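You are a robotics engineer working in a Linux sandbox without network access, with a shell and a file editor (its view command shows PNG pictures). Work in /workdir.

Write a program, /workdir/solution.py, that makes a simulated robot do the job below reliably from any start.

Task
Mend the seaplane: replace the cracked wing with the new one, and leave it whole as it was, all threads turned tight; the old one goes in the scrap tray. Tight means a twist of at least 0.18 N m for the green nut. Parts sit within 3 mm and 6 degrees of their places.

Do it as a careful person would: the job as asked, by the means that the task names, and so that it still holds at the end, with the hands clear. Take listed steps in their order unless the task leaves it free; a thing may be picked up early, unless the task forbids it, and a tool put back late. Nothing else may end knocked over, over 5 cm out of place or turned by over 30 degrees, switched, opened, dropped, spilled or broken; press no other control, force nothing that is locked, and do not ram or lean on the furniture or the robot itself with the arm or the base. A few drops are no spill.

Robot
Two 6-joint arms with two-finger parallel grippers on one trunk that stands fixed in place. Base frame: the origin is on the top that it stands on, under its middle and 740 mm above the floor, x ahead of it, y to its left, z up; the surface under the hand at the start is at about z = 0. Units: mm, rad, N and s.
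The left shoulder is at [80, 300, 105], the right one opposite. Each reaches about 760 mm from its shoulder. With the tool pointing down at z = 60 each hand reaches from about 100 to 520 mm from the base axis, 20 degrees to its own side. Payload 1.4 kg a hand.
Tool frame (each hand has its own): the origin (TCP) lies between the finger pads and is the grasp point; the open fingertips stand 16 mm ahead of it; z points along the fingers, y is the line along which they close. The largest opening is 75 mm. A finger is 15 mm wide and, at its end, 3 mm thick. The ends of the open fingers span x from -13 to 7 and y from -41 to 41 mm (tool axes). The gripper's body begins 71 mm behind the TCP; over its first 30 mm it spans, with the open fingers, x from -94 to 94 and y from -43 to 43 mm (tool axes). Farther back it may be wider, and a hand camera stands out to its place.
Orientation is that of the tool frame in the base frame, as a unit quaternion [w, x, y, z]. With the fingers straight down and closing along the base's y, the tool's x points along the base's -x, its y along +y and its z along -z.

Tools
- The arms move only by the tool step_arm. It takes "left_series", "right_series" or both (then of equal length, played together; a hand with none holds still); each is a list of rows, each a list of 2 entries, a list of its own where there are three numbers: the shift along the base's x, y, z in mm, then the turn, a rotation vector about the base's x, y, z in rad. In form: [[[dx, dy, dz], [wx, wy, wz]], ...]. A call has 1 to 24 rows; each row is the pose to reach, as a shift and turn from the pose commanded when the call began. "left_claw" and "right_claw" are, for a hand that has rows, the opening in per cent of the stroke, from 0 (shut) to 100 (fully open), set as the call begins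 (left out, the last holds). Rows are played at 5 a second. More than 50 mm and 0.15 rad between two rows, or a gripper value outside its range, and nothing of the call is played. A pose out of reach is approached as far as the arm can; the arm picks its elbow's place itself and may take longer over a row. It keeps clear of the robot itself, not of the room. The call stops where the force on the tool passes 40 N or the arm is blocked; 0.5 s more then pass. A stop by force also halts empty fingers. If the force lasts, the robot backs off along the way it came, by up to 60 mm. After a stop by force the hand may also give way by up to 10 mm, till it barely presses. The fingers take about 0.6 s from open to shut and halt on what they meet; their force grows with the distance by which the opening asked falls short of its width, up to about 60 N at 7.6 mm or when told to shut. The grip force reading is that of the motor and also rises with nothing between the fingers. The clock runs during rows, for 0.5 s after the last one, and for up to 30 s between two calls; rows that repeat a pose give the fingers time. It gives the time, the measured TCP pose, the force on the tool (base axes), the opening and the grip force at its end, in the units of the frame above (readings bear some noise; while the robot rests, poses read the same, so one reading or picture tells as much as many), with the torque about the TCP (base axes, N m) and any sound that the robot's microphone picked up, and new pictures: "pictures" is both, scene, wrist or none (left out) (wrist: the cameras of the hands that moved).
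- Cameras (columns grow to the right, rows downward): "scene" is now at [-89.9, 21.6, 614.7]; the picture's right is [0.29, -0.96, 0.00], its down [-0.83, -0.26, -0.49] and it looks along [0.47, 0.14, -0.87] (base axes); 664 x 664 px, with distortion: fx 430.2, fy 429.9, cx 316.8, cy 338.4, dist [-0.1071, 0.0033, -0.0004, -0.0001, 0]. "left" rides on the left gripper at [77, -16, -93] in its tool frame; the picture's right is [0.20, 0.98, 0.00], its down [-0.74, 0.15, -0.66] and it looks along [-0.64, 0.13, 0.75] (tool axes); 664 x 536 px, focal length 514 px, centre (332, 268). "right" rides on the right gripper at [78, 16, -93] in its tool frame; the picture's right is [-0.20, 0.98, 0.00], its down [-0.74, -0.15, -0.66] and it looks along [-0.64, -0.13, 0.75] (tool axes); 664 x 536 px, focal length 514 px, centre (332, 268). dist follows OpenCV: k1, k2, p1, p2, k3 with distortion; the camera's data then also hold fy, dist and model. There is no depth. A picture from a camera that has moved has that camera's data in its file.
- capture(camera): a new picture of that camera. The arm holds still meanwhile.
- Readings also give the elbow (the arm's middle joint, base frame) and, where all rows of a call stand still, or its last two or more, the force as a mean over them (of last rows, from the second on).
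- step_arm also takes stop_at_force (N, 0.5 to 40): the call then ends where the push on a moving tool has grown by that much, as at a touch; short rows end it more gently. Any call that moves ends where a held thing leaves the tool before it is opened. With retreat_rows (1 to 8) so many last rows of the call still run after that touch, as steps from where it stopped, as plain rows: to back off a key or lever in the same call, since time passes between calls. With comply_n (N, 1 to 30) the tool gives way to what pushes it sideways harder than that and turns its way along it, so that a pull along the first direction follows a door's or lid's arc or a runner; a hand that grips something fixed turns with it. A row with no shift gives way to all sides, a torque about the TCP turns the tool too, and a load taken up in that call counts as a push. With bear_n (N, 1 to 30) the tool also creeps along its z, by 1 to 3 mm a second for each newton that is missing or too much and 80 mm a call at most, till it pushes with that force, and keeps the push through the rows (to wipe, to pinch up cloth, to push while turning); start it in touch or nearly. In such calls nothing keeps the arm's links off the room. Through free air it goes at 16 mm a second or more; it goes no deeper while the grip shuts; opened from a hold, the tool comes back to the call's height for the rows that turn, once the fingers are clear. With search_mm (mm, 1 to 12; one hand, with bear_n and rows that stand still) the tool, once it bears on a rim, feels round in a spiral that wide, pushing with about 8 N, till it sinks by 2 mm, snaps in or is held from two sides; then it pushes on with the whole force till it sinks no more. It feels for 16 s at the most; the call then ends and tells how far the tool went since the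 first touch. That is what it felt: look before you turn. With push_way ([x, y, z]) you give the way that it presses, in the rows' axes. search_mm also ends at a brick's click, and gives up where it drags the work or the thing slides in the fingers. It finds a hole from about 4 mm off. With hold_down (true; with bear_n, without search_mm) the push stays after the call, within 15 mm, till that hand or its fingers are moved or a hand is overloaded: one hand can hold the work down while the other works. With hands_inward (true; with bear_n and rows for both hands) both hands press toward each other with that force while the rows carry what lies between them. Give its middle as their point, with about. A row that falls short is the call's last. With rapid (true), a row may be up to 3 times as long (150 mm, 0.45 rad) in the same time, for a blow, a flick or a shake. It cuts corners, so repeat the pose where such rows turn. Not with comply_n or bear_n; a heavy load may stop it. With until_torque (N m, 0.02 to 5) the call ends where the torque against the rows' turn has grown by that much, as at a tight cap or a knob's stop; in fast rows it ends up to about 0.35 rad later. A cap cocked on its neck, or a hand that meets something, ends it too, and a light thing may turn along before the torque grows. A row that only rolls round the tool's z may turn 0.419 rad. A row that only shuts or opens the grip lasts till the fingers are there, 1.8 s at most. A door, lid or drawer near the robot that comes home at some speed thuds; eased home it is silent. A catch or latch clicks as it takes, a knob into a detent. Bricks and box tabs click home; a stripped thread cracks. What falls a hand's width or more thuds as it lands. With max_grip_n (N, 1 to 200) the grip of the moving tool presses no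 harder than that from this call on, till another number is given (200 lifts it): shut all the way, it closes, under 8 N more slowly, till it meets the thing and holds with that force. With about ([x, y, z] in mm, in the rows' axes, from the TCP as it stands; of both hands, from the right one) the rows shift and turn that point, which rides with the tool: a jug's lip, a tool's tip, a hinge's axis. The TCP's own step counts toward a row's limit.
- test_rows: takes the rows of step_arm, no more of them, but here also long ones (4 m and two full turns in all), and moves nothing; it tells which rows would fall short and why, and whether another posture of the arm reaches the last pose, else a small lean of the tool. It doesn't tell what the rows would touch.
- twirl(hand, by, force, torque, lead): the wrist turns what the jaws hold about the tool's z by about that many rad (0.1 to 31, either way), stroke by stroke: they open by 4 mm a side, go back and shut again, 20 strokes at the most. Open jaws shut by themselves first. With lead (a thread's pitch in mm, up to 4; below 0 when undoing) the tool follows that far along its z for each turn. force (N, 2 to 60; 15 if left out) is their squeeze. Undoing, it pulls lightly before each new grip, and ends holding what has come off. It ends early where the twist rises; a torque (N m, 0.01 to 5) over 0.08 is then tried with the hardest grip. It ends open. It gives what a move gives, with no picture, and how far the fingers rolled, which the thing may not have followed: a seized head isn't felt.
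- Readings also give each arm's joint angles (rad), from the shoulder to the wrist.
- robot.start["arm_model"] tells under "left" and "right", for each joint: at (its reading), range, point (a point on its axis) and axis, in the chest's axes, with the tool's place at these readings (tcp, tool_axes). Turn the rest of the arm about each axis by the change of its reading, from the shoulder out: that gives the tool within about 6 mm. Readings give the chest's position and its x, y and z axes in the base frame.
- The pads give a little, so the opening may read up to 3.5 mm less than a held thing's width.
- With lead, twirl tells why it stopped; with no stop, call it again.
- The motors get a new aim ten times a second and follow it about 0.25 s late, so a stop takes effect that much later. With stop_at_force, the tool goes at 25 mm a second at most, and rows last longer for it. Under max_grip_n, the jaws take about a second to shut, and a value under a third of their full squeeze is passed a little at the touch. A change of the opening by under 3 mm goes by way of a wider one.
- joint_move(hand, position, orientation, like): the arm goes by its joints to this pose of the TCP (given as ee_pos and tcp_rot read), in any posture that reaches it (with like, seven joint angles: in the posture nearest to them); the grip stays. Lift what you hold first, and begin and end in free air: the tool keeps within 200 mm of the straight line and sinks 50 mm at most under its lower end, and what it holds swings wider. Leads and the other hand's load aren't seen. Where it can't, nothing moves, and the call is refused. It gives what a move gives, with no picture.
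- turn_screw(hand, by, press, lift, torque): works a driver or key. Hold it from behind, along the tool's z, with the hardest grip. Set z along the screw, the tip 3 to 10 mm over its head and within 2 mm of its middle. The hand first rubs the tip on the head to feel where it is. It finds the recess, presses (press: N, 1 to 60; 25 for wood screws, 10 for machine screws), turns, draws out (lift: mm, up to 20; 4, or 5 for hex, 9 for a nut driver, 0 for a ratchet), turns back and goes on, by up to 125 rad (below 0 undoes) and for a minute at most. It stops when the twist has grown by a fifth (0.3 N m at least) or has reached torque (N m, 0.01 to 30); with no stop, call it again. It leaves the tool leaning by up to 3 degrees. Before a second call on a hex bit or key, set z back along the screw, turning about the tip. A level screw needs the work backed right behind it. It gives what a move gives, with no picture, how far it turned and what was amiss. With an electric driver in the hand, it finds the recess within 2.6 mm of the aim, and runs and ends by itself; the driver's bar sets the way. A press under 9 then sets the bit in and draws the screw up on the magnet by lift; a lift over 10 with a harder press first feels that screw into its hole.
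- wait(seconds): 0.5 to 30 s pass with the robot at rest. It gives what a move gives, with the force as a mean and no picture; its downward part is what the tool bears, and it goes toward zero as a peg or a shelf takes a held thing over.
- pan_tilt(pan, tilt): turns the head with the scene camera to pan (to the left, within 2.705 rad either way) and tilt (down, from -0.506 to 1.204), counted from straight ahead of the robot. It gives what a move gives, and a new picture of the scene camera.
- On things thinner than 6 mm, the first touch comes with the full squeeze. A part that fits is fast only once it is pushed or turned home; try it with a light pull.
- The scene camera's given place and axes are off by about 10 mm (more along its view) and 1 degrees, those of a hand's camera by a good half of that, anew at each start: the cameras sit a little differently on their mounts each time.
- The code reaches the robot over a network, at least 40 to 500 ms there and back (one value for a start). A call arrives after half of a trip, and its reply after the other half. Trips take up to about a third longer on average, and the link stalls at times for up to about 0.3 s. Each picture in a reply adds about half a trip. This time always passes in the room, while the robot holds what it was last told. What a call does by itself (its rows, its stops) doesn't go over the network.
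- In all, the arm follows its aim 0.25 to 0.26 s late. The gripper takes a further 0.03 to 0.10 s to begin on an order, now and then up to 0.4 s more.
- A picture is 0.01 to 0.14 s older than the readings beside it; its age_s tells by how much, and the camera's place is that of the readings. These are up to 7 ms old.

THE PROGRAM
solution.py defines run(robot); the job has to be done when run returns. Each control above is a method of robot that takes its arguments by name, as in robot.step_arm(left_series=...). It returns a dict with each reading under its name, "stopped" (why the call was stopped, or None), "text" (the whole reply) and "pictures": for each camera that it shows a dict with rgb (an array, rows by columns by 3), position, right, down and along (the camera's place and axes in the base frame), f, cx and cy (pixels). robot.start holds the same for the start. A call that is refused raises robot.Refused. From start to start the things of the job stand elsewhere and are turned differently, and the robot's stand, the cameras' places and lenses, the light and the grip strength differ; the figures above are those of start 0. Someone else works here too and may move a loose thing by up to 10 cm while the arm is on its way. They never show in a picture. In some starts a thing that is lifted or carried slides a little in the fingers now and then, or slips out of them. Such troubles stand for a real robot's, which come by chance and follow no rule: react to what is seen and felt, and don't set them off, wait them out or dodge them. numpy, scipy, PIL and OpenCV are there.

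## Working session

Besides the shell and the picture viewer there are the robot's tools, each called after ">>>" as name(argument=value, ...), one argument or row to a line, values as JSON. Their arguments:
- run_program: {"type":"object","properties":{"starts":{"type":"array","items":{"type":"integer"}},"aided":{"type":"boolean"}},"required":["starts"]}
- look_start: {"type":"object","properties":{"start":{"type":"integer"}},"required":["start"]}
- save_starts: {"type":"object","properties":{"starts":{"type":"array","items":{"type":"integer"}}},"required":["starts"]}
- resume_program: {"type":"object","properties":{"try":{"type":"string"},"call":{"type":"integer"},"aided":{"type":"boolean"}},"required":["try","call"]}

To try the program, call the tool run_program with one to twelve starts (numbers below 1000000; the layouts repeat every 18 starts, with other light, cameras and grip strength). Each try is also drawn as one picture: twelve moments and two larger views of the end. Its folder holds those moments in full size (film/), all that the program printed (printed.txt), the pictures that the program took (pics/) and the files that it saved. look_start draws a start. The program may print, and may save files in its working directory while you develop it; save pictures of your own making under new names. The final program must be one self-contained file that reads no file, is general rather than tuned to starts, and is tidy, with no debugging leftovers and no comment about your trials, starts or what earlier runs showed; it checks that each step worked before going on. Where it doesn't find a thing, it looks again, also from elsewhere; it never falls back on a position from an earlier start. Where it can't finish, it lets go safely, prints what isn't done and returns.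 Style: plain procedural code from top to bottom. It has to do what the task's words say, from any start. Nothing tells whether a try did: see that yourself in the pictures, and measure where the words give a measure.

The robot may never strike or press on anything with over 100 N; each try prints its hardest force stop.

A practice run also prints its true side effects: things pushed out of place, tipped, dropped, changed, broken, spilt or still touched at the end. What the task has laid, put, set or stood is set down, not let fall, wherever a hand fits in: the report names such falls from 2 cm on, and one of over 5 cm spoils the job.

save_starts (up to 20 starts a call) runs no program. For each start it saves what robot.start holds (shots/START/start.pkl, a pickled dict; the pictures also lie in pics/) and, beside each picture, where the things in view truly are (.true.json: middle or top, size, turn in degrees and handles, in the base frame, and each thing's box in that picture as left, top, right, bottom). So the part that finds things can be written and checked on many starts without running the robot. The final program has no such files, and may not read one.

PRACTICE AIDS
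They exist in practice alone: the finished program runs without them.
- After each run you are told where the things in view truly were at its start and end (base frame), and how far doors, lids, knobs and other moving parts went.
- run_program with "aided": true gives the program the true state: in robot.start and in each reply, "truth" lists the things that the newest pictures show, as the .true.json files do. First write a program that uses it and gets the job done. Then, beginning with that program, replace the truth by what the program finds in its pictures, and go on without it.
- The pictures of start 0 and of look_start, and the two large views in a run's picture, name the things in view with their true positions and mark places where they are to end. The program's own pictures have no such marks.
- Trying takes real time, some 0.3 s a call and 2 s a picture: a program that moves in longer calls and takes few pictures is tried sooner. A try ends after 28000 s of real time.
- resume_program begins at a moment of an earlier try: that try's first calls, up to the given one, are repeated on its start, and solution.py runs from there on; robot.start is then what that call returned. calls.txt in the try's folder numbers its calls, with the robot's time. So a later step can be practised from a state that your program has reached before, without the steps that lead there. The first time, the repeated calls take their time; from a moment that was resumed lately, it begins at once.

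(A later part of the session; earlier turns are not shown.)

```bash
cd /workdir && cat src/50_see.py
```

```text
# ---------------------------------------------------------------- looking

HEAD_POSES = [(0.0, 1.05), (0.6, 1.05), (-0.6, 1.05), (0.0, 1.2)]
# Looks at the plane that show an arm's errors: distance, roll, sway to the side, lean (mm and degrees).
LOOKS = [(130, 0, 0, 20), (110, -50, 12, 16), (100, -100, 0, 8), (80, -20, -15, 8),
         (130, 45, 15, 32), (90, 100, 0, 8), (110, 70, -15, 16)]


def usual_mount(hand):
    s = SIDE[hand]
    u, _, vt = np.linalg.svd(np.array([[0.2027 * s, 0.9792, 0], [-0.7388, 0.1527 * s, -0.6565],
                                       [-0.6428, 0.1332 * s, 0.7544]]).T)
    return frame(u @ vt, (77.6, -16 * s, -93.7))


def jaws(hand):
    return [(FINGERS[side], at(y=side * job.arm[hand].width / 2)) for side in (-1, 1)]


def mounted(hand, view):
    """A hand's picture, placed where its camera truly is."""
    mount = job.arm[hand].mount
    return dict(view, pose=where(hand) @ mount, fingers=[(shape, inv(mount) @ X) for shape, X in jaws(hand)])


def hand_view(hand):
    """The hand camera's picture of the last call, or else a new one."""
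    if hand not in (job.now.get('pictures') or {}):
        play_rows(hand, [job.arm[hand].aim], look=True)
    return mounted(hand, make_view(job.now['pictures'].pop(hand)))


def scene_view(pan=HEAD_POSES[0][0], tilt=HEAD_POSES[0][1]):
    view = make_view(order('pan_tilt', pan=pan, tilt=tilt)['pictures']['scene'])
    view['pose'] = view['pose'] @ job.scene_mount
    paint_table(view)
    return view


def plane_group(but=()):
    """The body and the parts on it, each with its place in the plane's frame."""
    return [(SHAPES[name], inv(job.pose['body']) @ job.pose[name]) for name in job.on_plane if name not in but]


def put_plane(pose):
    shift = level(pose, 0) @ inv(job.pose['body'])
    for name in job.on_plane:
        job.pose[name] = shift @ job.pose[name]


def others(but):
    """The known parts that may hide others, with their poses."""
    for hand, arm in job.arm.items():
        if arm.load:
            job.pose[arm.load] = where(hand) @ arm.grip
    return [(SHAPES[name], pose) for name, pose in job.pose.items() if name in PLACES and name not in but]


def reach_for(view, point, doubt):
    """How many pixels an edge near a point may be off if the point is `doubt` mm off."""
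    return min(90, 4 + 2 * doubt * view['focal'][0] / np.linalg.norm(view['pose'][:3, 3] - point))


def group_tops(group):
    return [(paint, X[2, 3] + z, apply(X, np.c_[polygon, np.zeros(len(polygon))])[:, :2])
            for shape, X in group for paint, z, polygon in shape['tops']]


def sight_plane(view, doubt, tilt=0.003, but=()):
    """Fit the plane, known to about `doubt` mm, in a picture; None if it doesn't show well."""
    group, guess = plane_group(but), job.pose['body']
    hiding = others([name for name in job.on_plane if name not in but])
    spread = [doubt, doubt, 200 * tilt, tilt, tilt, doubt / 80]
    best = fit(view, group, guess, spread, hiding, reach_for(view, up(guess, 100)[:3, 3], doubt))
    if best.share < 0.6:
        for _, pose in search(view, group_tops(group), 0, yaw_of(guess) + np.arange(-88, 89, 4) * DEG,
                              guess[:2, 3], count=3):
            for yaw in (0, np.pi):
                found = fit(view, group, pose @ at(yaw=yaw), np.maximum(spread, [10, 10, 0, 0, 0, 0.1]), hiding,
                            15 + 300 * tilt)
                best = max(best, found, key=lambda f: f.count * f.share * (1.3 - 0.1 * gap(f.pose, guess)[1]))
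    return best if best.share > 0.45 and best.count > 30 else None


def follow_plane(view, doubt=4, but=()):
    """Note where the plane is now; gives its fit, or None."""
    found = sight_plane(view, doubt, but=but)
    if found:
        jump = level(found.pose, 0) @ inv(job.pose['body'])
        if gap(found.pose, job.pose['body'])[0] > 20:
            job.home = jump @ job.home
        put_plane(found.pose)
    return found


def view_pose(hand, point, far, roll, sway=0.0, least_lean=12, room=25):
    """A pose from which the hand's camera sees a point, or None."""
    swing = np.arctan2(*(point - foot(hand))[1::-1])
    points, need = hand_points(OPEN)
    for lean in range(least_lean, 50, 4):
        R = rz(swing) @ ry(-lean * DEG) @ rx(sway * DEG) @ rz(roll * DEG) @ DOWN
        T = frame(R, point - R @ [-15, 0, far])
        while clearance(T, points, need) < room and T[2, 3] < 400:
            T = T @ at(z=-5)
        if spare(hand, T) > 6 * DEG and T[2, 3] < 400:
            return T
    return None


def arm_errors(hand, x):
    """From numbers of unit spread: the joints' offsets, how the arm stands, and where its camera sits."""
    stand = twist(np.r_[x[6:9] * [3, 3, 1.5], x[9] * 0.3 * DEG, (x[10] * 0.5 - 1) * DEG, 0])
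    return (x[:6] * np.radians([1.5, 1.2, 1.2, 2.5, 2, 3]), frame(p=foot(hand)) @ stand @ frame(p=-foot(hand)),
            frame(turn(x[11:14] * 0.25 * DEG)) @ job.arm[hand].mount_by_fingers)


def solve_arms(sightings, x, start):
    """Find the arms' errors and the plane's place that best explain how the hands saw the plane."""
    middle = at(z=100)

    def unpack(x):
        return ({'left': arm_errors('left', x[:14]), 'right': arm_errors('right', x[14:28])},
                start @ at(30 * x[28], 30 * x[29], 0, 0.1 * x[30]))

    def misses(x):
        errors, plane = unpack(x)
        rows = []
        for hand, a, seen in sightings:
            offsets, stand, mount = errors[hand]
            camera = stand @ tool_pose(hand, a + bend(a, offsets)) @ mount
            rows.append(untwist(inv(plane @ middle) @ camera @ seen @ middle) / ([0.35] * 3 + [0.12 * DEG] * 3))
        return np.r_[np.ravel(rows), x]

    for loss in ('soft_l1', 'cauchy'):
        x = least_squares(misses, x, loss=loss, f_scale=3.0, max_nfev=15, ftol=1e-3).x
    errors, plane = unpack(x)
    for hand, arm in job.arm.items():
        arm.offsets, arm.stand, arm.mount = errors[hand]
    put_plane(plane)
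    return x


def calibrate():
    """Learn where the hands and cameras truly are from many looks at the plane; tells whether they sufficed."""
    sightings, x, start = [], np.zeros(31), job.pose['body']
    for hand in HANDS:
        arm, mounts, seen = job.arm[hand], [], 0
        for far, roll, sway, lean in LOOKS:
            doubt = 25 if seen == 0 else 10 if seen < 3 else 4
            goal = view_pose(hand, up(job.pose['body'], 105)[:3, 3], far, roll * SIDE[hand], sway, lean, 20 + doubt)
            if goal is None:
                continue
            travel(hand, goal, OPEN)
            view = hand_view(hand)
            fingers = fit(dict(view, pose=usual_mount(hand), fingers=[]), jaws(hand), at(),
                          [4, 4, 4, 0.004, 0.004, 0.004], reach=30)
            if fingers.share > 0.4:
                mounts.append(untwist(fingers.pose))
                arm.mount = arm.mount_by_fingers = inv(twist(np.median(mounts, axis=0))) @ usual_mount(hand)
            view = mounted(hand, view)
            found = sight_plane(view, doubt, doubt / 250)
            if found and seen > 1 and gap(found.pose, job.pose['body'])[0] > 25:
                seen = 0
                break
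            if found:
                seen += 1
                sightings.append((hand, arm.angles, inv(view['pose']) @ found.pose))
                x = solve_arms(sightings, x, start)
        park(hand)
        if seen < 4 or not mounts:
            return False
    return True


def find_plane():
    """Find the whole plane with the head's camera."""
    group = [(SHAPES[name], PLACES[name]) for name in job.on_plane]
    tops = [(YELLOW, 127, rounded(240, 48, 20)), BODY['tops'][0]]
    for head in HEAD_POSES:
        view = scene_view(*head)
        for _, pose in search(view, tops, 0, np.arange(0, 360, 6) * DEG, count=2):
            found = fit(view, group, pose, [30, 30, 10, 0.015, 0.015, 0.2], reach=8)
            if found.share > 0.45:
                job.pose.update({name: level(found.pose, 0) @ PLACES[name] for name in job.on_plane})
                return view, found.pose
    raise Stuck('the seaplane was not found')


def note_bare_table(view):
    """Add to the map of bare table, and note how far each cell is from its border."""
    job.bare = job.bare | cv2.medianBlur((from_above(view, view['paint'][OTHER], 0, 1.0) < 0.6).astype(np.uint8), 5)
    job.room = cv2.distanceTransform(job.bare, cv2.DIST_L2, 3) * CELL


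def find_furniture(view):
    """Note where the tray and the leaflet stand; tells whether the tray shows."""
    leaflet = search(view, LEAFLET['tops'], 0, np.arange(-15, 16, 3) * DEG, (470, 50), 200, 1)
    if leaflet and leaflet[0][0] > 0.35:
        job.pose['leaflet'] = leaflet[0][1]
    if 'cracked wing' not in job.on_plane:
        view['paint'][GREY] = np.maximum(view['paint'][GREY], view['paint'][RED])
    tray = search(view, TRAY['tops'], 0, np.arange(-90, 90, 2) * DEG, (330, -150), 330, 1)
    if tray and tray[0][0] > 0.45:
        job.pose['tray'] = tray[0][1]
        return True
    return False


def find_tray():
    for hand in HANDS:
        park(hand)
    if not any(find_furniture(scene_view(*head)) for head in HEAD_POSES):
        raise Stuck('the scrap tray was not found')


def height_of(name):
    return SHAPES[name]['boxes'][0, 5]


def symmetry(name):
    return 60 * DEG if name in NUTS else np.pi


def nearest_turn(name, pose, like):
    """Of the poses of a part that look alike, the one turned most like `like`."""
    step = symmetry(name)
    return pose @ at(yaw=step * round(wrap(yaw_of(like) - yaw_of(pose)) / step))


def candidates(view, name, z, near=None, within=150.0):
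    """Level poses where a part seems to lie and no part like it is known to."""
    twins = [pose for other, pose in job.pose.items() if other != name and SHAPES[other] is SHAPES[name]]
    yaws = np.arange(0, symmetry(name), (15 if name in NUTS else 4) * DEG)
    return [(score, pose) for score, pose in search(view, SHAPES[name]['tops'], z, yaws, near, within, 6)
            if all(sight_gap(view, pose, twin) > (18 if name in NUTS else 40) for twin in twins)]


def sight_gap(view, A, B):
    """How far the middle of B lies beside the line of sight to A."""
    eye = view['pose'][:3, 3]
    return np.linalg.norm(np.cross(unit(A[:3, 3] - eye), B[:3, 3] - eye))


def sight_part(view, name, doubt=4):
    """Fit a loose part near its noted pose, or failing that anywhere around; note its pose if it shows well."""
    group, guess, hiding = [(SHAPES[name], at())], job.pose[name], others([name])
    spread = [doubt, doubt, 2.5, 0.015, 0.015, 0.3 if name in NUTS else 0.1]
    best = fit(view, group, guess, spread, hiding, reach_for(view, guess[:3, 3], doubt))
    if best.share < 0.6:
        for z in {round(guess[2, 3]), height_of(name)}:
            for _, pose in candidates(view, name, z, guess[:2, 3])[:3]:
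                found = fit(view, group, nearest_turn(name, pose, guess), spread, hiding, 18)
                best = max(best, found, key=lambda f: f.count * f.share)
    if best.share < 0.5 or best.count < 20:
        return False
    job.pose[name] = best.pose
    return True


def sight_on_studs(view, name):
    """Note from a picture the plane's pose and a part's on the studs, if it shows there."""
    plane = follow_plane(view, 5, but=[name])
    if not plane:
        return False
    x, _, z = PLACES[name][:3, 3]
    noted = inv(job.pose['body']) @ job.pose[name] if name in job.on_plane else None
    if name in NUTS:
        heights, spread = (SEATED + 1, FREE - 6, FREE - 1), [0.15, 0.15, 1.5, 0.003, 0.003, 0.3]
        guesses = [level(noted, noted[2, 3]) @ at(yaw=yaw * DEG) for yaw in (0, -20, 20) if noted is not None]
        guesses += [at(x, 0, height, yaw * DEG) for height in heights for yaw in (0, -20, 20)]
    else:
        spread = [1, 1, 1.5, 0.02, 0.02, 0.02]
        guesses = [PLACES[name] if noted is None else noted]
    best = None
    for guess in guesses:
        guess = plane.pose @ at(x, 0, guess[2, 3], yaw_of(guess))
        found = fit(view, [(SHAPES[name], at())], guess, spread, others([name]), 10)
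        best = found if best is None or found.share > best.share else best
        if best.share > 0.7:
            break
    local = inv(plane.pose) @ best.pose
    if best.share < 0.5 or best.count < 15 or tilt_of(local) > 3 * DEG:
        return False
    if name not in NUTS and np.linalg.norm(local[:3, 3] - [x, 0, z]) > 2.8:
        return False
    if name in NUTS:
        z = local[2, 3]
        if noted is not None and abs(z - noted[2, 3]) < 1.0:
            z = 0.3 * z + 0.7 * noted[2, 3]
    job.pose[name] = job.pose['body'] @ (at(x, 0, z, yaw_of(local)) if name in NUTS else level(local, z))
    if name not in job.on_plane:
        job.on_plane.append(name)
    return True


def find_on_studs(name):
    """Look from a few sides whether a part is on its studs."""
    point = (job.pose['body'] @ PLACES[name])[:3, 3]
    hand = min(HANDS, key=lambda hand: np.linalg.norm(point - foot(hand)))
    for roll in (0, 70, -70):
        goal = view_pose(hand, point, 175 - point[2], roll)
        if goal is not None:
            travel(hand, goal, OPEN, look=True)
            if sight_on_studs(hand_view(hand), name):
                return True
    return False


def refind_plane():
    for hand in HANDS:
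        park(hand)
    if not any(follow_plane(scene_view(*head), 10) for head in HEAD_POSES):
        raise Stuck('the seaplane was not found again')


def locate(name):
    """Search the table for a loose part with the head's camera."""
    for hand in HANDS:
        park(hand)
    for head in HEAD_POSES:
        view = scene_view(*head)
        found = candidates(view, name, height_of(name) + 14 * (name == 'new wing'))
        if found and found[0][0] > 0.5:
            job.pose[name] = found[0][1]
            return
    raise Stuck(f'the {name} was not found')


def survey():
    """Fold the arms away, find the things, and tune the cameras to the arms."""
    for hand in HANDS:
        glide(hand, frame(ry(-30 * DEG) @ DOWN, up(where(hand), 95)[:3, 3] - [30, 0, 0]))
        job.arm[hand].parked = False
        park(hand)
    view, seen = find_plane()
    for _ in range(4):
        find_furniture(view)
        calibrated, before, plane = calibrate(), seen, job.pose['body']
        view, seen = find_plane()
        if calibrated and gap(before, seen)[0] < 5:
            break
    else:
        raise Stuck('the hands could not get a good look at the seaplane')
    put_plane(plane)
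    job.home = job.pose['body']
    job.scene_mount = inv(view['pose']) @ job.home @ inv(seen) @ view['pose']
    find_tray()
    note_bare_table(scene_view())
    locate('new wing')
    job.pose['rest'] = level(job.pose['new wing'], 0)
```

```bash
cd /workdir && cat src/60_carry.py
```

```text
# ---------------------------------------------------------------- taking and putting parts

def tip_pose(lean, z):
    """The tool with its fingertips' lowest corner at the height z, leaning about the line they close along."""
    return frame(ry(-lean) @ DOWN, (0, 0, z + 5.5 * abs(np.sin(lean)))) @ at(z=-16)


def tip_height(name):
    """How deep the fingertips reach, in the part's frame."""
    return -5.5 if name in NUTS else -2.5


def grips(name):
    """The ways to hold a part, as (cost, hand, tool pose in the part's frame), the best first."""
    offsets = [0] if name in NUTS else [0, -12, 12] if name == 'cabin' else [0, -18, 18, -55, 55]
    yaws = np.arange(0, 6.28, symmetry(name)) + 90 * DEG * (name in NUTS)
    ways = [(abs(lean) + 0.6 * abs(x), hand, at(x, 0, 0, yaw) @ tip_pose(lean * DEG, tip_height(name)))
            for x, lean, yaw, hand in product(offsets, range(-30, 31, 6), yaws, HANDS)]
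    return sorted(ways, key=lambda way: way[0])


def gape(name):
    return THICKNESS[name] + (25 if name in NUTS else 17)


def way_out(pose, name):
    """How far a part at this pose must rise to be free."""
    local = inv(job.pose['body']) @ pose
    if np.hypot(local[0, 3], local[1, 3]) < 40 and local[2, 3] > 70:
        return STUD_TOP + height_of(name) + 9 - local[2, 3]
    return 45.0


def strain(hand, name, pose, hold):
    """The cost of gripping a part at a pose and lifting it; infinite where the hand can't."""
    T = pose @ hold
    free = min(spare(hand, T), spare(hand, up(T, way_out(pose, name) + 3))) / DEG
    points, need = hand_points(gape(name))
    if free < 3 or clearance(T, points, need, [name]) < -1:
        return np.inf
    return 3 * max(0.0, 9 - free) + 0.03 * np.linalg.norm(T[:3, 3] - foot(hand))


def choose_grip(name, goals, ways):
    """The best of the ways, as (hand, hold), to bring a part from where it is to one of some poses, or None."""
    best, least = None, np.inf
    for cost, hand, hold in ways:
        total = cost + strain(hand, name, job.pose[name], hold) if cost < least else np.inf
        if total < least:
            total += min((strain(hand, name, goal, hold) for goal in goals), default=0)
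            if total < least:
                best, least = (hand, hold), total
    return best


def free_spots(name):
    """Poses on the table where a part may lie, clear of the other things and of the work on the plane."""
    shape = SHAPES[name]
    corners = shape_points(shape)
    corners = corners[corners[:, 2] < 0][::2]
    plane, spots = inv(job.pose['body']), []
    for yaw in np.arange(0, 360, 30) * DEG:
        for x in np.arange(110, 490, 20):
            for y in np.arange(-480, 490, 20):
                points = apply(at(x, y, height_of(name), yaw), corners)
                cells = ((points[:, :2] - [AREA[0], AREA[2]]) / CELL).astype(int)
                local = apply(plane, points)
                if ((cells >= 0).all() and (cells < job.room.shape[::-1]).all()
                        and job.room[cells[:, 1], cells[:, 0]].min() > 18
                        and np.hypot(local[:, 0], local[:, 1] - 10).min() > 135):
                    spots.append(at(x, y, height_of(name), yaw))
    return sorted(spots, key=lambda spot: gap(spot, job.pose['body'])[0])


def choose_spot(hand, name, hold, takers=()):
    """A free spot near the plane where this hand can lay a part down, and one of the takers can grip it."""
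    points, need = hand_points(OPEN)
    best, least = None, np.inf
    for spot in free_spots(name):
        cost = 0.1 * gap(spot, job.pose['body'])[0]
        if cost > least:
            break
        T = spot @ hold
        if any(gap(spot, shunned)[0] < 80 for shunned in job.shunned):
            continue
        if spare(hand, up(T, 60)) < 8 * DEG or np.linalg.norm(T[:2, 3] - foot(hand)[:2]) < 190:
            continue
        local = apply(inv(job.pose['body']) @ T, points)
        if (np.hypot(local[:, 0], local[:, 1]) < 165)[local[:, 2] < 160].any():
            continue
        if distance(apply(spot, shape_points(SHAPES[name])), [name]).min() < 32:
            continue
        swing, *_, wrist = motor_angles(hand, T) / DEG
        cost += (strain(hand, name, spot, hold) + 0.05 * abs(wrist - job.arm[hand].angles[5] / DEG)
                 + 0.5 * max(0.0, -SIDE[hand] * swing - 45))
        if cost < least and clearance(raised(hand, T, 130), points, need, [name]) > 30:
            cost += min((strain(taker, name, spot, way) for _, taker, way in takers), default=0)
            if cost < least:
                best, least = spot, cost
    if best is None:
        raise Stuck(f'there is no free spot for the {name}')
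    return best


def look_at(hand, name, doubt):
    """Note from a new picture where a part is; gives how far off its noted pose was."""
    before, view = job.pose[name], hand_view(hand)
    if not (follow_plane(view, doubt) if name in job.on_plane else sight_part(view, name, doubt)):
        raise Lost(name)
    far, angle = gap(before, job.pose[name])
    return far + 40 * angle * (name not in NUTS)


def close_on(hand, name, force=40):
    """Shut the jaws; tells whether they hold the part squarely."""
    arm = job.arm[hand]
    set_jaws(hand, 0, touching=True, max_grip_n=force)
    arm.grip = inv(where(hand)) @ job.pose[name]
    arm.grip[1, 3] = 0
    return -4.0 < arm.width - THICKNESS[name] < 1.5


def let_go(hand, rise=45.0):
    """Open the jaws and lift the hand."""
    arm = job.arm[hand]
    name, arm.load = arm.load, None
    set_jaws(hand, min(OPEN, gape(name)) if name else OPEN)
    back_off(hand, rise)


def take(name, goals, ways):
    """Grip a part so that it can be brought to one of the goals, and lift it free. Gives the hand, or None."""
    for _ in range(6):
        choice = choose_grip(name, goals(), ways)
        if choice is None:
            return None
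        hand, hold = choice
        on_plane = name in job.on_plane
        high = STUD_TOP + 12 - job.pose[name][2, 3] - tip_height(name) if on_plane else 50
        travel(hand, raised(hand, job.pose[name] @ hold, high), gape(name), look=True)
        if look_at(hand, name, 7) > 14:
            continue
        glide(hand, up(job.pose[name] @ hold, height_of(name) - tip_height(name) + 5), 10.0, look=True)
        if look_at(hand, name, 3) < 4:
            T = job.pose[name] @ hold
            glide(hand, T, 4.0)
            settle(hand, T, 1.0, 3)
            if gap(where(hand), T)[0] < 3 and close_on(hand, name):
                if lift_free(hand, name, way_out(job.pose[name], name)):
                    return hand
            set_jaws(hand, gape(name))
        back_off(hand, high)
    raise Stuck(f'the {name} could not be gripped')


def plane_stands(hand):
    """Whether a new picture shows the plane standing on the table."""
    for look in (lambda: hand_view(hand), scene_view):
        view = look()
        plane = sight_plane(view, 5, 0.03)
        if plane and plane.doubt[2] < 1.5:
            standing = tilt_of(plane.pose) < 1.5 * DEG and plane.pose[2, 3] < 3
            if standing:
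                put_plane(plane.pose)
            return standing
    return False


def lift_free(hand, name, rise):
    """Lift a gripped part straight up; if it sticks to the plane, set it back. Tells whether the part is free."""
    arm, pose = job.arm[hand], job.pose[name]
    start, arm.load = pose @ inv(arm.grip), name
    if name not in job.on_plane:
        glide(hand, up(start, rise), 8.0)
        return True
    job.on_plane.remove(name)
    for height in np.linspace(9, rise, 1 + int(np.ceil((rise - 9) / 18))):
        glide(hand, up(start, height), 4.0, touching=True)
        if where(hand)[2, 3] < start[2, 3] + height - 5.5:
            break
    else:
        if plane_stands(hand):
            return True
    glide(hand, start, 3.0, touching=True)
    arm.load, job.pose[name] = None, pose
    job.on_plane.append(name)
    return False


def check_grip(hand, view):
    """Note from a picture how the part sits in the fingers now."""
    arm = job.arm[hand]
    name, hiding = arm.load, others([arm.load])
    for doubt in (3, 12):
        yaw = 0.02 if name not in NUTS else 0.04
        axes = np.abs(inv(arm.grip)[:3, 1])
        spread = np.r_[doubt - (doubt - 0.7) * axes, yaw + doubt * 0.012 * axes]
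        found = fit(view, [(SHAPES[name], at())], job.pose[name], spread, hiding,
                    reach_for(view, job.pose[name][:3, 3], doubt))
        if found.share > 0.55:
            job.pose[name], arm.grip = found.pose, inv(where(hand)) @ found.pose
            return True
    return False


def lower(hand, goal, heights):
    """Bring the held part down over its goal through these heights; tells whether nothing blocked it."""
    T = goal @ inv(job.arm[hand].grip)
    for height in heights:
        drop = aimed(hand)[2, 3] - T[2, 3] - height
        stopped = glide(hand, up(T, height), max(2.0, drop / 4), touching=True)
        if stopped or where(hand)[2, 3] - T[2, 3] - max(height, 0) > 4.0:
            return False
    return True


def lay_down(hand, goal):
    """Set the held part down on a level surface and let go; tells whether it lies there."""
    arm = job.arm[hand]
    name = arm.load
    travel(hand, up(goal, 45) @ inv(arm.grip), look=True)
    check_grip(hand, hand_view(hand))
    if not lower(hand, goal, (30, 18, 6, -2)) and (where(hand) @ arm.grip)[2, 3] > goal[2, 3] + 5:
        back_off(hand, 45)
        return False
    job.pose[name] = goal
    let_go(hand, 35)
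    look_at(hand, name, 4)
    return True


def line_up(hand, place, gap_below):
    """Hold the part just over the studs' tips, in line with them; gives its goal, or None."""
    arm = job.arm[hand]
    name = arm.load
    high = STUD_TOP + height_of(name) - place[2, 3]
    travel(hand, up(job.pose['body'] @ place, high + gap_below + 3) @ inv(arm.grip), look=True)
    for _ in range(5):
        view = hand_view(hand)
        before = job.pose['body'] @ place @ inv(arm.grip)
        if not (check_grip(hand, view) and follow_plane(view)):
            return None
        T = job.pose['body'] @ place @ inv(arm.grip)
        far, angle = gap(before, T)
        if far > 10:
            travel(hand, up(T, high + gap_below + 3))
        else:
            settle(hand, up(T, high + gap_below), 0.8, 4)
        if far < 1.5 and angle < 2 * DEG:
            return job.pose['body'] @ place
    return None


def slide_on(hand, place):
    """Lower the held part over the two studs and let go; tells whether it went down."""
    arm = job.arm[hand]
    name = arm.load
    high = STUD_TOP + height_of(name) - place[2, 3]
    for aside in ((0, 0), (0, 0), (1.5, 0), (-1.5, 0), (0, 1.5), (0, -1.5)):
        goal = line_up(hand, place, 6)
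        if goal is None:
            continue
        heights = [high + 3.5, high + 1, high - 2, high - 6, *np.arange(high - 13, 5, -13), 2, -2]
        if lower(hand, goal @ at(*aside), heights):
            job.pose[name] = goal
            job.on_plane.append(name)
            let_go(hand, 30)
            return True
        glide(hand, up(goal, high + 9) @ inv(arm.grip), 5.0)
    return False


def recover(name):
    """Lift the hands clear, and find the plane and a lost part again."""
    for hand, arm in job.arm.items():
        if not arm.parked:
            arm.load = None
            set_jaws(hand, max(arm.width, gape(name)))
            back_off(hand, 40)
    if name in job.on_plane:
        job.on_plane.remove(name)
    last = job.pose.pop(name)
    refind_plane()
    if not find_on_studs(name):
        locate(name)
    if name not in NUTS:
        job.pose[name] = nearest_turn(name, job.pose[name], last)


def keep_trying(name, done, attempt):
    """Repeat an attempt on a part until its aim is reached."""
    for _ in range(7):
        if done():
            return
        try:
            attempt()
        except Lost:
            recover(name)
    if not done():
        raise Stuck(f'the work on the {name} did not succeed')


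def put_aside(hand, takers=()):
    name = job.arm[hand].load
    for _ in range(3):
        note_bare_table(scene_view(0.6 * SIDE[hand]))
        spot = choose_spot(hand, name, inv(job.arm[hand].grip), takers)
        if lay_down(hand, spot):
            return
        job.shunned.append(spot)
    raise Stuck(f'the {name} could not be laid down')


def take_off(name):
    """Lift a part off the studs and lay it on the table."""
    def attempt():
        put_aside(take_for(name, list, grips(name)))

    keep_trying(name, lambda: name not in job.on_plane, attempt)


def take_for(name, goals, ways):
    """Take a part in one of these ways for one of the goals, first laying it elsewhere if need be."""
    hand = take(name, goals, ways)
    if hand is None:
        hand = take(name, list, grips(name))
        if hand is not None:
            put_aside(hand, [(cost, taker, hold) for cost, taker, hold in ways
                             if min((strain(taker, name, goal, hold) for goal in goals()), default=0) < np.inf][:12])
            hand = take(name, goals, ways)
    if hand is None:
        raise Stuck(f'the {name} is out of reach')
    return hand


def easiest(hand, goals):
    arm = job.arm[hand]
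    return min(goals, key=lambda goal: strain(hand, arm.load, goal, inv(arm.grip)))


def in_tray(name):
    x, y, z = np.abs(apply(inv(job.pose['tray']) @ job.pose[name], shape_points(SHAPES[name]))).max(0)
    return x < 160 and y < 55 and z < 22


def scrap(name):
    """Lay a part in the tray."""
    def goals():
        return [job.pose['tray'] @ at(0, 0, 4 + height_of(name), yaw) for yaw in (0, np.pi)]

    def attempt():
        hand = take_for(name, goals, grips(name))
        if not lay_down(hand, easiest(hand, goals())):
            put_aside(hand)
        find_tray()

    find_tray()
    keep_trying(name, lambda: in_tray(name), attempt)


def put_on(name):
    """Bring a part to its place on the studs."""
    def goals():
        return [job.pose['body'] @ PLACES[name] @ at(yaw=yaw) for yaw in (0, np.pi)[:1 + (name == 'new wing')]]

    def attempt():
        hand = take_for(name, goals, grips(name))
        if not slide_on(hand, inv(job.pose['body']) @ easiest(hand, goals())):
            put_aside(hand)
        elif not sight_on_studs(hand_view(hand), name):
            raise Lost(name)

    keep_trying(name, lambda: name in job.on_plane, attempt)
```

```bash
cd /workdir && cat src/70_nuts.py src/80_run.py; cat dev/hook.py
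```

```text
# ---------------------------------------------------------------- the nuts

PITCH = 2.0
TIGHT = 0.31  # N m; well over the 0.18 asked, for the reading is rough
PULL, BEARING = 3.5, 11.0  # how far over or under a nut the soft arm aims to pull or to press on it


def nut_hold(nut, yaw, lean):
    """The tool on a nut, turned to this yaw about it."""
    return at(*nut[:3, 3], yaw) @ tip_pose(lean, tip_height(NUTS[0]))


def roll_range(hand, nut, lean):
    """The least and greatest yaw of the longest turn that the arm can make about a nut."""
    yaws = np.arctan2(*(nut[:3, 3] - foot(hand))[1::-1]) + np.arange(-130, 131, 4) * DEG
    best, first = (yaws[0], yaws[0]), None
    for yaw in yaws:
        if spare(hand, nut_hold(nut, yaw, lean)) < 3 * DEG:
            first = None
        else:
            first = yaw if first is None else first
            best = max(best, (first, yaw), key=np.ptp)
    return best


def choose_turner(name):
    """The hand and lean that make the longest strokes on a nut at the top of its stud."""
    nut = level(job.pose['body'] @ PLACES[name], FREE + 2)

    def worth(choice):
        hand, lean = choice
        stroke = 60 * min(3, (np.ptp(roll_range(hand, nut, lean)) / DEG - 4) // 60)
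        if np.ptp(roll_range(hand, up(nut, 8), lean)) < 70 * DEG:
            return -np.inf
        return stroke - 4.5 * abs(lean) / DEG - 0.1 * np.linalg.norm(nut[:3, 3] - foot(hand))

    return max(((hand, lean * DEG) for hand in HANDS for lean in (0, 4, 8, 12, 16, 20, 25)), key=worth)


def next_stroke(hand, nut, lean, way):
    """The yaw at which to grip a nut's flats for a turn this way, and how far the arm can then turn."""
    low, high = roll_range(hand, up(nut, 1), lean)
    begin, end = (low, high) if way > 0 else (high, low)
    yaw = begin + way * (way * (yaw_of(nut) + 30 * DEG - begin) % (60 * DEG))
    return yaw, way * (end - yaw)


def roll_path(hand, name, goal, angle, step=0.14):
    """Motor angles that turn the tool about a nut's axis by this angle, so that it ends at the goal."""
    def short_of_goal(share):
        axis = at(*job.pose[name][:3, 3])
        return axis @ at(yaw=-angle * share) @ inv(axis) @ goal

    offset, count = inv(short_of_goal(1)) @ aimed(hand), int(abs(angle) / step) + 1
    return [motor_angles(hand, short_of_goal(1 - k / count) @ blend(offset, at(), min(1, k / min(3, count))))
            for k in range(1, count + 1)]


def look_at_nut(hand, name):
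    if not sight_on_studs(hand_view(hand), name):
        raise Lost(name)


def reach_nut(hand, name, lean, way):
    """Bring the open fingers down round a nut that is on its stud."""
    for _ in range(4):
        before = job.pose[name]
        T = nut_hold(before, next_stroke(hand, before, lean, way)[0], lean)
        travel(hand, raised(hand, T, FREE + 22 - before[2, 3]), gape(name), look=True)
        look_at_nut(hand, name)
        if gap(before, job.pose[name])[0] < 8:
            if not glide(hand, frame(T[:3, :3], T[:3, 3] + job.pose[name][:3, 3] - before[:3, 3]), 6.0):
                return
            back_off(hand, 26)
    raise Lost(name)


def grip_nut(hand, name, lean, way, force=25):
    """Turn the open fingers back round a nut and shut them on its flats; gives how far they can turn it."""
    def roll_back(look):
        yaw, ahead = next_stroke(hand, job.pose[name], lean, way)
        T = nut_hold(job.pose[name], yaw, lean)
        angle = motor_angles(hand, T)[5] - job.arm[hand].aim[5]
        angle += wrap(yaw_of(T) - yaw_of(aimed(hand)) - angle)
        if look or abs(angle) > 5 * DEG:
            path = roll_path(hand, name, T, angle, 0.25)
            play_rows(hand, path + path[-1:] * 2, gape(name), look=look, rapid=True)
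        return T, ahead

    for _ in range(3):
        roll_back(True)
        look_at_nut(hand, name)
        T, ahead = roll_back(False)
        settle(hand, T, 1.0, 3)
        if close_on(hand, name, force):
            return ahead
        set_jaws(hand, gape(name))
    raise Lost(name)


def turn_nut(hand, name, angle, pull=0.0):
    """Turn the gripped nut along its thread, aiming `pull` mm higher; gives how far the hand rose with that."""
    nut = job.pose[name]
    homeward = (job.home @ PLACES[name])[:2, 3] - nut[:2, 3]
    homeward *= min(1.0, 1.0 / max(np.linalg.norm(homeward), 0.1))
    z = np.clip(nut[2, 3] + PITCH * angle / (2 * np.pi), SEATED, FREE)
    job.pose[name] = at(*(nut[:2, 3] + homeward), z, yaw_of(nut) + angle)
    T = job.pose[name] @ inv(job.arm[hand].grip)
    play_rows(hand, roll_path(hand, name, up(T, pull), angle), touching=True)
    return where(hand)[2, 3] - T[2, 3]


def release_nut(hand, name):
    """Take the strain off a gripped nut, and open the fingers."""
    arm = job.arm[hand]
    arm.load = None
    if gap(aimed(hand), where(hand))[0] > 2.5:
        glide(hand, where(hand), 4.0, touching=True)
    set_jaws(hand, gape(name))


def unscrew(name):
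    """Turn a nut off its stud and lay it on the table."""
    def attempt():
        hand, lean = choose_turner(name)
        reach_nut(hand, name, lean, 1)
        at_top = 0
        for _ in range(45):
            ahead = grip_nut(hand, name, lean, 1)
            left = (FREE - job.pose[name][2, 3]) / PITCH * 2 * np.pi
            angle = min(ahead, np.pi, max(left, 0) + 90 * DEG)
            pulling = angle > left - np.pi
            risen = turn_nut(hand, name, angle, PULL * pulling)
            at_top += angle > left
            if pulling and (risen > 0.6 * PULL or at_top > 1) and lift_free(hand, name, 9):
                back_off(hand, 12)
                return put_aside(hand)
            release_nut(hand, name)

    keep_trying(name, lambda: name not in job.on_plane, attempt)


def start_thread(name):
    """Fetch a nut, set it on its stud and turn it until the thread holds it. Gives the hand and its lean."""
    hand, lean = choose_turner(name)
    arm, hold = job.arm[hand], at(yaw=90 * DEG) @ tip_pose(lean, tip_height(name))
    take_for(name, list, [(0, hand, at(yaw=k * 60 * DEG) @ hold) for k in range(6)])
    for aside in ((0, 0), (0, 0), (1, 0), (-1, 0), (0, 1), (0, -1)):
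        top = level(job.pose['body'] @ PLACES[name], FREE)
        yaw = roll_range(hand, up(top, 9), lean)[1] - 6 * DEG
        place = inv(job.pose['body']) @ level(nut_hold(top, yaw, lean) @ arm.grip, FREE)
        place[:2, 3] = PLACES[name][:2, 3] + aside
        goal = line_up(hand, place, 4)
        if goal is None:
            continue
        lower(hand, goal, (-2,))
        job.pose[name] = goal
        turn_nut(hand, name, -min(np.pi, yaw - roll_range(hand, top, lean)[0]), -2)
        T = where(hand)
        glide(hand, up(T, 5), 2.0, touching=True)
        if where(hand)[2, 3] < T[2, 3] + 2.5:
            job.on_plane.append(name)
            release_nut(hand, name)
            return hand, lean
        back_off(hand, 10)
    put_aside(hand)
    raise Lost(name)


def twist_on_nut(hand):
    """The twist that the fingers put on the nut, by two reckonings of which the lesser counts (N m)."""
    force, moment = np.array(job.now[hand + '_force']), job.now[hand + '_moment'][2]
    return min(moment, moment + np.cross(where(hand)[:3, 0] * WRIST_TO_TCP[0] / 1000, force)[2])


def tighten(hand, name, lean):
    """Bear down on a nut, so that the plane can't turn along, and turn it in small steps until it is tight."""
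    arm = job.arm[hand]
    for _ in range(6):
        ahead = grip_nut(hand, name, lean, -1, force=200)
        nut, turned, firm, twisting = job.pose[name], 0.0, 0, 0.0
        glide(hand, up(nut @ inv(arm.grip), -BEARING), 3.0, touching=True)
        while turned < ahead - 4 * DEG and firm < 2:
            turned = min(ahead, turned + (3 if twisting > 0.14 else 10) * DEG)
            glide(hand, up(nut @ at(yaw=-turned) @ inv(arm.grip), -BEARING), touching=True)
            twisting = twist_on_nut(hand)
            firm = firm + 1 if twisting > TIGHT else 0
        job.pose[name] = level(nut @ at(yaw=-turned), max(SEATED, nut[2, 3] - PITCH * turned / (2 * np.pi)))
        release_nut(hand, name)
        if firm >= 2:
            look_at_nut(hand, name)
            if job.pose[name][2, 3] < SEATED + 1:
                job.tight[name] = yaw_of(inv(job.pose['body']) @ job.pose[name])
                return


def screw_on(name):
    """Bring a nut onto its stud, if it is not there, and turn it down until it is tight."""
    def attempt():
        if name in job.on_plane:
            hand, lean = choose_turner(name)
            reach_nut(hand, name, lean, -1)
        else:
            hand, lean = start_thread(name)
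        for _ in range(45):
            if job.pose[name][2, 3] < SEATED + 1.0:
                tighten(hand, name, lean)
                break
            ahead = grip_nut(hand, name, lean, -1)
            left = (job.pose[name][2, 3] - SEATED - 0.65) / PITCH * 2 * np.pi
            turn_nut(hand, name, -np.clip(left, 0, min(ahead, np.pi)))
            release_nut(hand, name)
        back_off(hand, 30)

    keep_trying(name, lambda: name in job.tight, attempt)


# ---------------------------------------------------------------- the job

def begin(robot):
    job.robot, job.scene_mount = robot, at()
    job.arm = {hand: SimpleNamespace(offsets=np.zeros(6), stand=at(), angles=np.zeros(6), ahead=np.zeros(6), width=OPEN,
                                     mount=usual_mount(hand), mount_by_fingers=usual_mount(hand),
                                     parked=True, load=None, grip=None) for hand in HANDS}
    job.pose, job.tight = {'robot': at()}, {}
    job.on_plane = [name for name in PLACES if name != 'new wing']
    job.bare, job.shunned = np.uint8(0), []
    take_in(dict(robot.start, pictures={}))
    for arm in job.arm.values():
        arm.aim = arm.angles


STEPS = [(survey,), (unscrew, 'first nut'), (unscrew, 'second nut'), (take_off, 'yellow wing'), (take_off, 'cabin'),
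         (scrap, 'cracked wing'), (put_on, 'new wing'), (put_on, 'cabin'), (put_on, 'yellow wing'),
         (screw_on, 'first nut'), (screw_on, 'second nut'), (park, 'left'), (park, 'right')]


def run(robot):
    begin(robot)
    for step, *what in STEPS:
        step(*what)


# ---- dev hook
import pickle, time, traceback, os, json
np.set_printoptions(precision=1, suppress=True, linewidth=250)
LOGF = open('log.txt', 'w'); CALLS = []; DRAW = [True]; DEPTH = [0]; LAST = {}; BASE = [0]
def log(*a): print(f'[{BASE[0] + len(CALLS)}]' + ' ' * DEPTH[0], *a, file=LOGF, flush=True)
def D6(T): return untwist(T) * [1, 1, 1, 57.3, 57.3, 57.3]
def P4(T): return np.r_[T[:3, 3], yaw_of(T) / DEG, tilt_of(T) / DEG]
def short(a):
    if isinstance(a, np.ndarray) and a.shape == (4, 4): return str(P4(a))
    if isinstance(a, (float, np.floating)): return f'{a:.2f}'
    if isinstance(a, (tuple, list)): return '(' + ','.join(short(b) for b in a[:8]) + ')'
    if isinstance(a, dict) or callable(a) or isinstance(a, SimpleNamespace): return '.'
    return str(a)
_order = order
def order(tool, **how):
    r = _order(tool, **how)
    CALLS.append((tool, how, {k: v for k, v in r.items() if k != 'pictures'}))
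    extra = [l for l in r['text'].split('\n') if not l.startswith(('left_', 'right_', 'chest', 'head', 'time_s', 'truth', 'left joints', 'right joints')) and l.strip() and 'picture' not in l]
    if r.get('stopped') or extra: log('!!', tool, r.get('stopped'), '|', ' '.join(extra)[:300])
    if r.get('pictures') and 'truth' in r:
        now = {}
        for t in r['truth']:
            if 'centre' in t and t['name'] != 'seaplane leaflet': now.setdefault(t['name'], []).append(tuple(int(v) for v in (*t['centre'], t['yaw'], t['tilt'])))
        ch = {k[:10]: v for k, v in now.items() if LAST.get(k) != v}; LAST.update(now)
        if ch: log('TRUTH', ch)
    return r
_fit = fit; NF = [0]; FITS = []
def named(things): return [(next(k for k, v in {**SHAPES, **FINGERS}.items() if v is s), X) for s, X in things]
def draw_fit(view, group, pose, others=()):
    im = (view['rgb'][:, :, ::-1] * 255).astype(np.uint8).copy(); cam = inv(view['pose'])
    things = [(s, cam @ pose @ X) for s, X in group] + [(s, cam @ X) for s, X in others] + view['fingers']
    for s, X in group:
        _, px, n, paints = outline(view, s, cam @ pose @ X, things)
        if len(px):
            q, ok = find_edges(view, px, n, paints, 3); ok &= np.abs(((q - px) * n).sum(1)) < 1.3
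            for u, g in zip(px, ok): cv2.circle(im, tuple((u * 16).astype(int)), 20, (255, 255, 0) if g else (255, 0, 255), -1, cv2.LINE_AA, 4)
    return im
def fit(view, group, guess, spread, others=(), reach=12, prior=None):
    f = _fit(view, group, guess, spread, others, reach, prior); NF[0] += 1
    log(f'fit#{NF[0]} n{len(group)} r{int(reach)} {f.count}/{f.expected}={f.share:.2f} d', D6(inv(guess) @ f.pose), 'sd', f.doubt * [1, 1, 1, 57, 57, 57])
    FITS.append(dict(n=NF[0], call=len(CALLS) - 1, pose=view['pose'], fingers=named(view['fingers']), group=named(group), guess=guess, spread=spread, others=named(others), reach=reach, prior=prior, result=f.pose, share=f.share))
    if DRAW[0]: cv2.imwrite(f'f{NF[0]:03d}.jpg', draw_fit(view, group, f.pose, others), [1, 80])
    return f
def hand_state(h):
    n = job.now; return f"{h[0]} {P4(where(h))} F{np.array(n[h + '_force'])} Mz {n[h + '_moment'][2]:.2f} w{n[h + '_grip_width']}"
def traced(name, after=None):
    f = globals()[name]
    def g(*a, **k):
        if not after: log(name, *[short(b) for b in a])
        DEPTH[0] += 1
        try: r = f(*a, **k)
        except Exception as e: DEPTH[0] -= 1; log(name, 'RAISED', repr(e)); raise
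        DEPTH[0] -= 1
        if after: log(name, '=', short(r), after(*a))
        return r
    globals()[name] = g
def _err(h, goal, *a): return f"{hand_state(h)} err{np.r_[where(h)[:3, 3] - goal[:3, 3], gap(where(h), goal)[1] / DEG]} spare {spare(h, goal) / DEG:.0f}"
for n in 'take lay_down line_up slide_on recover locate put_aside reach_nut start_thread tighten lift_free lower refind_plane take_for'.split():
    if n in globals(): traced(n)
def _rows(h, path, *a): return f"n{len(path)} " + _err(h, true_pose(h, path[-1]))
traced('play_rows', _rows)
for n in 'choose_grip choose_spot choose_turner look_at plane_stands find_on_studs check_grip twist_on_nut turn_nut find_furniture'.split(): traced(n, lambda *a: '')
traced('close_on', lambda h, *a: hand_state(h)); traced('sight_on_studs', lambda v, n: n in job.pose and f"AT {P4(inv(job.pose['body']) @ job.pose[n])} z {job.pose[n][2, 3]:.2f} drift {P4(inv(job.home) @ job.pose['body'])}")
def checkpoint(name):
    pickle.dump(({k: v for k, v in vars(job).items() if k not in ('robot', 'now')}, BASE[0] + len(CALLS)), open(f'job{name}.pkl', 'wb'))
def restore(robot, path):
    d, BASE[0] = pickle.load(open('/workdir/runs/' + path, 'rb')); vars(job).update(d); job.robot = robot; take_in(dict(robot.start, pictures={}))
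RESUME = None; STOP = 99
def run(robot):
    t0 = time.time(); first = 0
    try:
        if RESUME: restore(robot, f'{RESUME[0]}/job{RESUME[1]}.pkl'); first = RESUME[1]
        else: begin(robot)
        for k, (step, *what) in list(enumerate(STEPS))[first:STOP]:
            checkpoint(k); log('=====', k, step.__name__, *what, 'sim', job.now['time_s'], 'real', round(time.time() - t0)); DRAW[0] = k > 0
            step(*what)
            if k == 0: log('SURVEY', {n: P4(p) for n, p in job.pose.items() if n in ('body', 'tray', 'leaflet', 'new wing')})
    except Exception: checkpoint('X'); log(traceback.format_exc()); print('EXC', traceback.format_exc().split('\n')[-2])
    finally:
        log('END real', round(time.time() - t0), 'cpu', round(time.process_time()), 'sim', job.now['time_s']); pickle.dump(CALLS, open('calls.pkl', 'wb')); pickle.dump(FITS, open('fits.pkl', 'wb'))
```

```bash
cd /workdir && cat dev/addrun.py dev/fl.py dev/lg.sh dev/calls.py dev/ed.py; cat /tmp/a.py; cat build.sh; ls runs | tail -20; nproc; free -g
```

```text
exec(open('/workdir/dev/lib.py').read())
import os
def load(run):
    C=pickle.load(open(run+'/calls.pkl','rb'));files=sorted(f for f in glob.glob(run+'/pics/*.json') if 'true' not in f and '/000_' not in f);k=0
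    for i,(tool,how,r) in enumerate(C):
        pic=None
        if how.get('pictures') or tool=='pan_tilt':
            pic=json.load(open(files[k]));pic['rgb']=cv2.imread(files[k][:-4]+'png')[:,:,::-1];pic['cam']=files[k].split('_')[-1][:-5];pic['file']=files[k][:-4]+'png';k+=1
        yield i,tool,how,r,pic
if __name__=='__main__':
  out=pickle.load(open('/workdir/dev/sight.pkl','rb'))
  for run in sys.argv[1:]:
    fresh();S=[];M={h:[] for h in HANDS};s=int(run.split('start')[-1])%18
    tr=json.load(open(f'/workdir/shots/{s}/pics/000_scene.true.json'))['things'];w=[t for t in tr if t['name']=='yellow wing'][0];n=[t['centre'][:2] for t in tr if t['name']=='green nut']
    P=at(*((np.sum(n,0)+w['centre'][:2])/3),0,w['yaw']*DEG);job.on_plane=[n for n in PLACES if n!='new wing']
    for n in job.on_plane: job.pose[n]=P@PLACES[n]
    for i,tool,how,r,pic in load(run):
        take_in(r)
        if pic and pic['cam']!='scene':
            h=pic['cam'];arm=job.arm[h];v=make_view(pic)
            f=fit(dict(v,pose=usual_mount(h),fingers=[]),jaws(h),at(),[4,4,4,.004,.004,.004],reach=30)
            M[h].append((arm.width,f.share,untwist(f.pose)));mount=inv(f.pose)@usual_mount(h)
            v['pose']=where(h)@mount;v['fingers']=[(sh,inv(mount)@X) for sh,X in jaws(h)]
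            f=sight_plane(v,25);f=fit(v,plane_group(),f.pose,[50]*3+[.2]*3,reach=4)
            S.append((h,arm.angles,arm.play,inv(v['pose'])@f.pose))
    out[run]=(S,M,P)
  pickle.dump(out,open('/workdir/dev/sight.pkl','wb'))
exec(open('/workdir/dev/addrun.py').read().split("if __name__")[0])
ALL={**SHAPES,**FINGERS}
def unn(l): return [(ALL[k],X) for k,X in l]
def fits(run,skip=None):
    pics={i:pic for i,tool,how,r,pic in load(run) if pic};last=None
    for f in pickle.load(open(run+'/fits.pkl','rb')):
        if skip and skip(f): continue
        c=max(i for i in pics if i<=f['call'])
        if c!=last: v=make_view(pics[c]);last=c
        yield f,dict(v,pose=f['pose'],fingers=unn(f['fingers']),file=pics[c]['file'],cam=pics[c]['cam'])
def paint_map(view,things,step=4):
    h,w=view['rgb'].shape[:2];u,v=np.meshgrid(np.arange(0,w,step),np.arange(0,h,step))
    rays=unit(np.c_[(np.c_[u.ravel(),v.ravel()]-view['centre'])/view['focal'],np.ones(u.size)])
    cam=inv(view['pose']);return cast([(s,cam@X) for s,X in things]+view['fingers'],rays)[1].reshape(u.shape)
#!/bin/bash
# lg.sh RUN from to [grep -v pattern]
awk -v a=$2 -v b=$3 '{n=substr($1,2,length($1)-2)+0; if($1 ~ /^\[[0-9]+\]$/ && n>=a && n<=b) print}' /workdir/runs/$1/log.txt | grep -v "${4:-zzzz}" | sed -E 's/ +/ /g; s/\[ /[/g; s/play_rows = None/mv/; s/ sd \[.*//; s/\(\(0.00.*//' | cut -c1-${W:-170}
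exec(open('/workdir/dev/lib.py').read())
C=pickle.load(open(f'/workdir/runs/{sys.argv[1]}/calls.pkl','rb'))
for i in range(int(sys.argv[2]),min(len(C),int(sys.argv[3]))+1):
    tool,how,r=C[i-1];h='left' if 'left_series' in how else 'right';rows=how.get(h+'_series',[[[0]*3]*2])
    print(i,tool[:4],len(rows),'last',np.ravel(rows[-1]),'t',r['time_s'],'pos',r[h+'_ee_pos'],'q',np.degrees(r[h+'_joint angles']).round(1),'F',r[h+'_force'],'M',r[h+'_moment'],r[h+'_grip_width'],r['stopped'] or '')
import re
def sub(path, old, new, count=1):
    path='/workdir/'+path; s=open(path).read(); assert old in s, (path, old[:60]); open(path,'w').write(s.replace(old,new) if count==0 else s.replace(old,new,count))
def fn(path, name, new):
    path='/workdir/'+path; s=open(path).read()
    i=s.index('\ndef '+name+'(')+1; j=re.search(r'\n\n\n(?=\S)|\n*\Z', s[i:]).start()+i
    open(path,'w').write(s[:i]+new.strip('\n')+s[j:] if new.strip() else s[:i]+s[j:].lstrip('\n'))
H,SH,V,A,S,C,N,R=['src/%s.py'%n for n in '10_head 20_shapes 30_vision 40_arm 50_see 60_carry 70_nuts 80_run'.split()]
exec(open('/workdir/dev/fl.py').read())
for f,view in fits('/workdir/runs/018_start0',lambda f:f['n']!=359):
    cam=inv(view['pose']);T=cam@f['result'];shape=BODY
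    things=[(BODY,T)]+[(s,cam@X) for s,X in unn(f['others'])]+view['fingers']
    sight = unit(shape['points'] - inv(T)[:3, 3])
    a, b = (shape['first'] * sight).sum(1), (shape['second'] * sight).sum(1)
    k = np.nonzero(np.where(shape['flat'], a < -0.2, a * b < 0)&(shape['bevel']>3))[0]
    out = unit(np.cross(sight[k], shape['tangent'][k]))
    out *= np.sign((out * shape['outward'][k]).sum(1))[:, None]
    points = shape['points'][k] + out * shape['bevel'][k, None]
    seen, out = apply(T, points), out @ T[:3, :3].T
    pixels = project(view, seen)
    aside = out * (2.2 * seen[:, 2:] / view['focal'][0])
    depth, paint = cast(things, unit(np.vstack([seen - aside, seen + aside])))
    depth, paint = depth.reshape(2, -1) - np.linalg.norm(seen, axis=1), paint.reshape(2, -1)
    for i in range(0,len(k),3):
        if 0<pixels[i,1]<536: print(points[i],pixels[i],paint[:,i],depth[:,i])
#!/bin/bash
# usage: build.sh [dev files...]
cd /workdir; cat src/*.py > solution.py; for f in "$@"; do cat dev/$f.py >> solution.py; done; python3 -m py_compile solution.py && wc -l solution.py
013_start0
014_start0
015_start0
015_start1
015_start15
015_start7
016_start0
016_start15
017_start0
017_start1
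017_start15
017_start16
017_start3
017_start7
018_start0
018_start1
018_start12
018_start15
018_start16
018_start7
2
               total        used        free      shared  buff/cache   available
Mem:               3           0           3           0           0           3
Swap:              0           0           0
```

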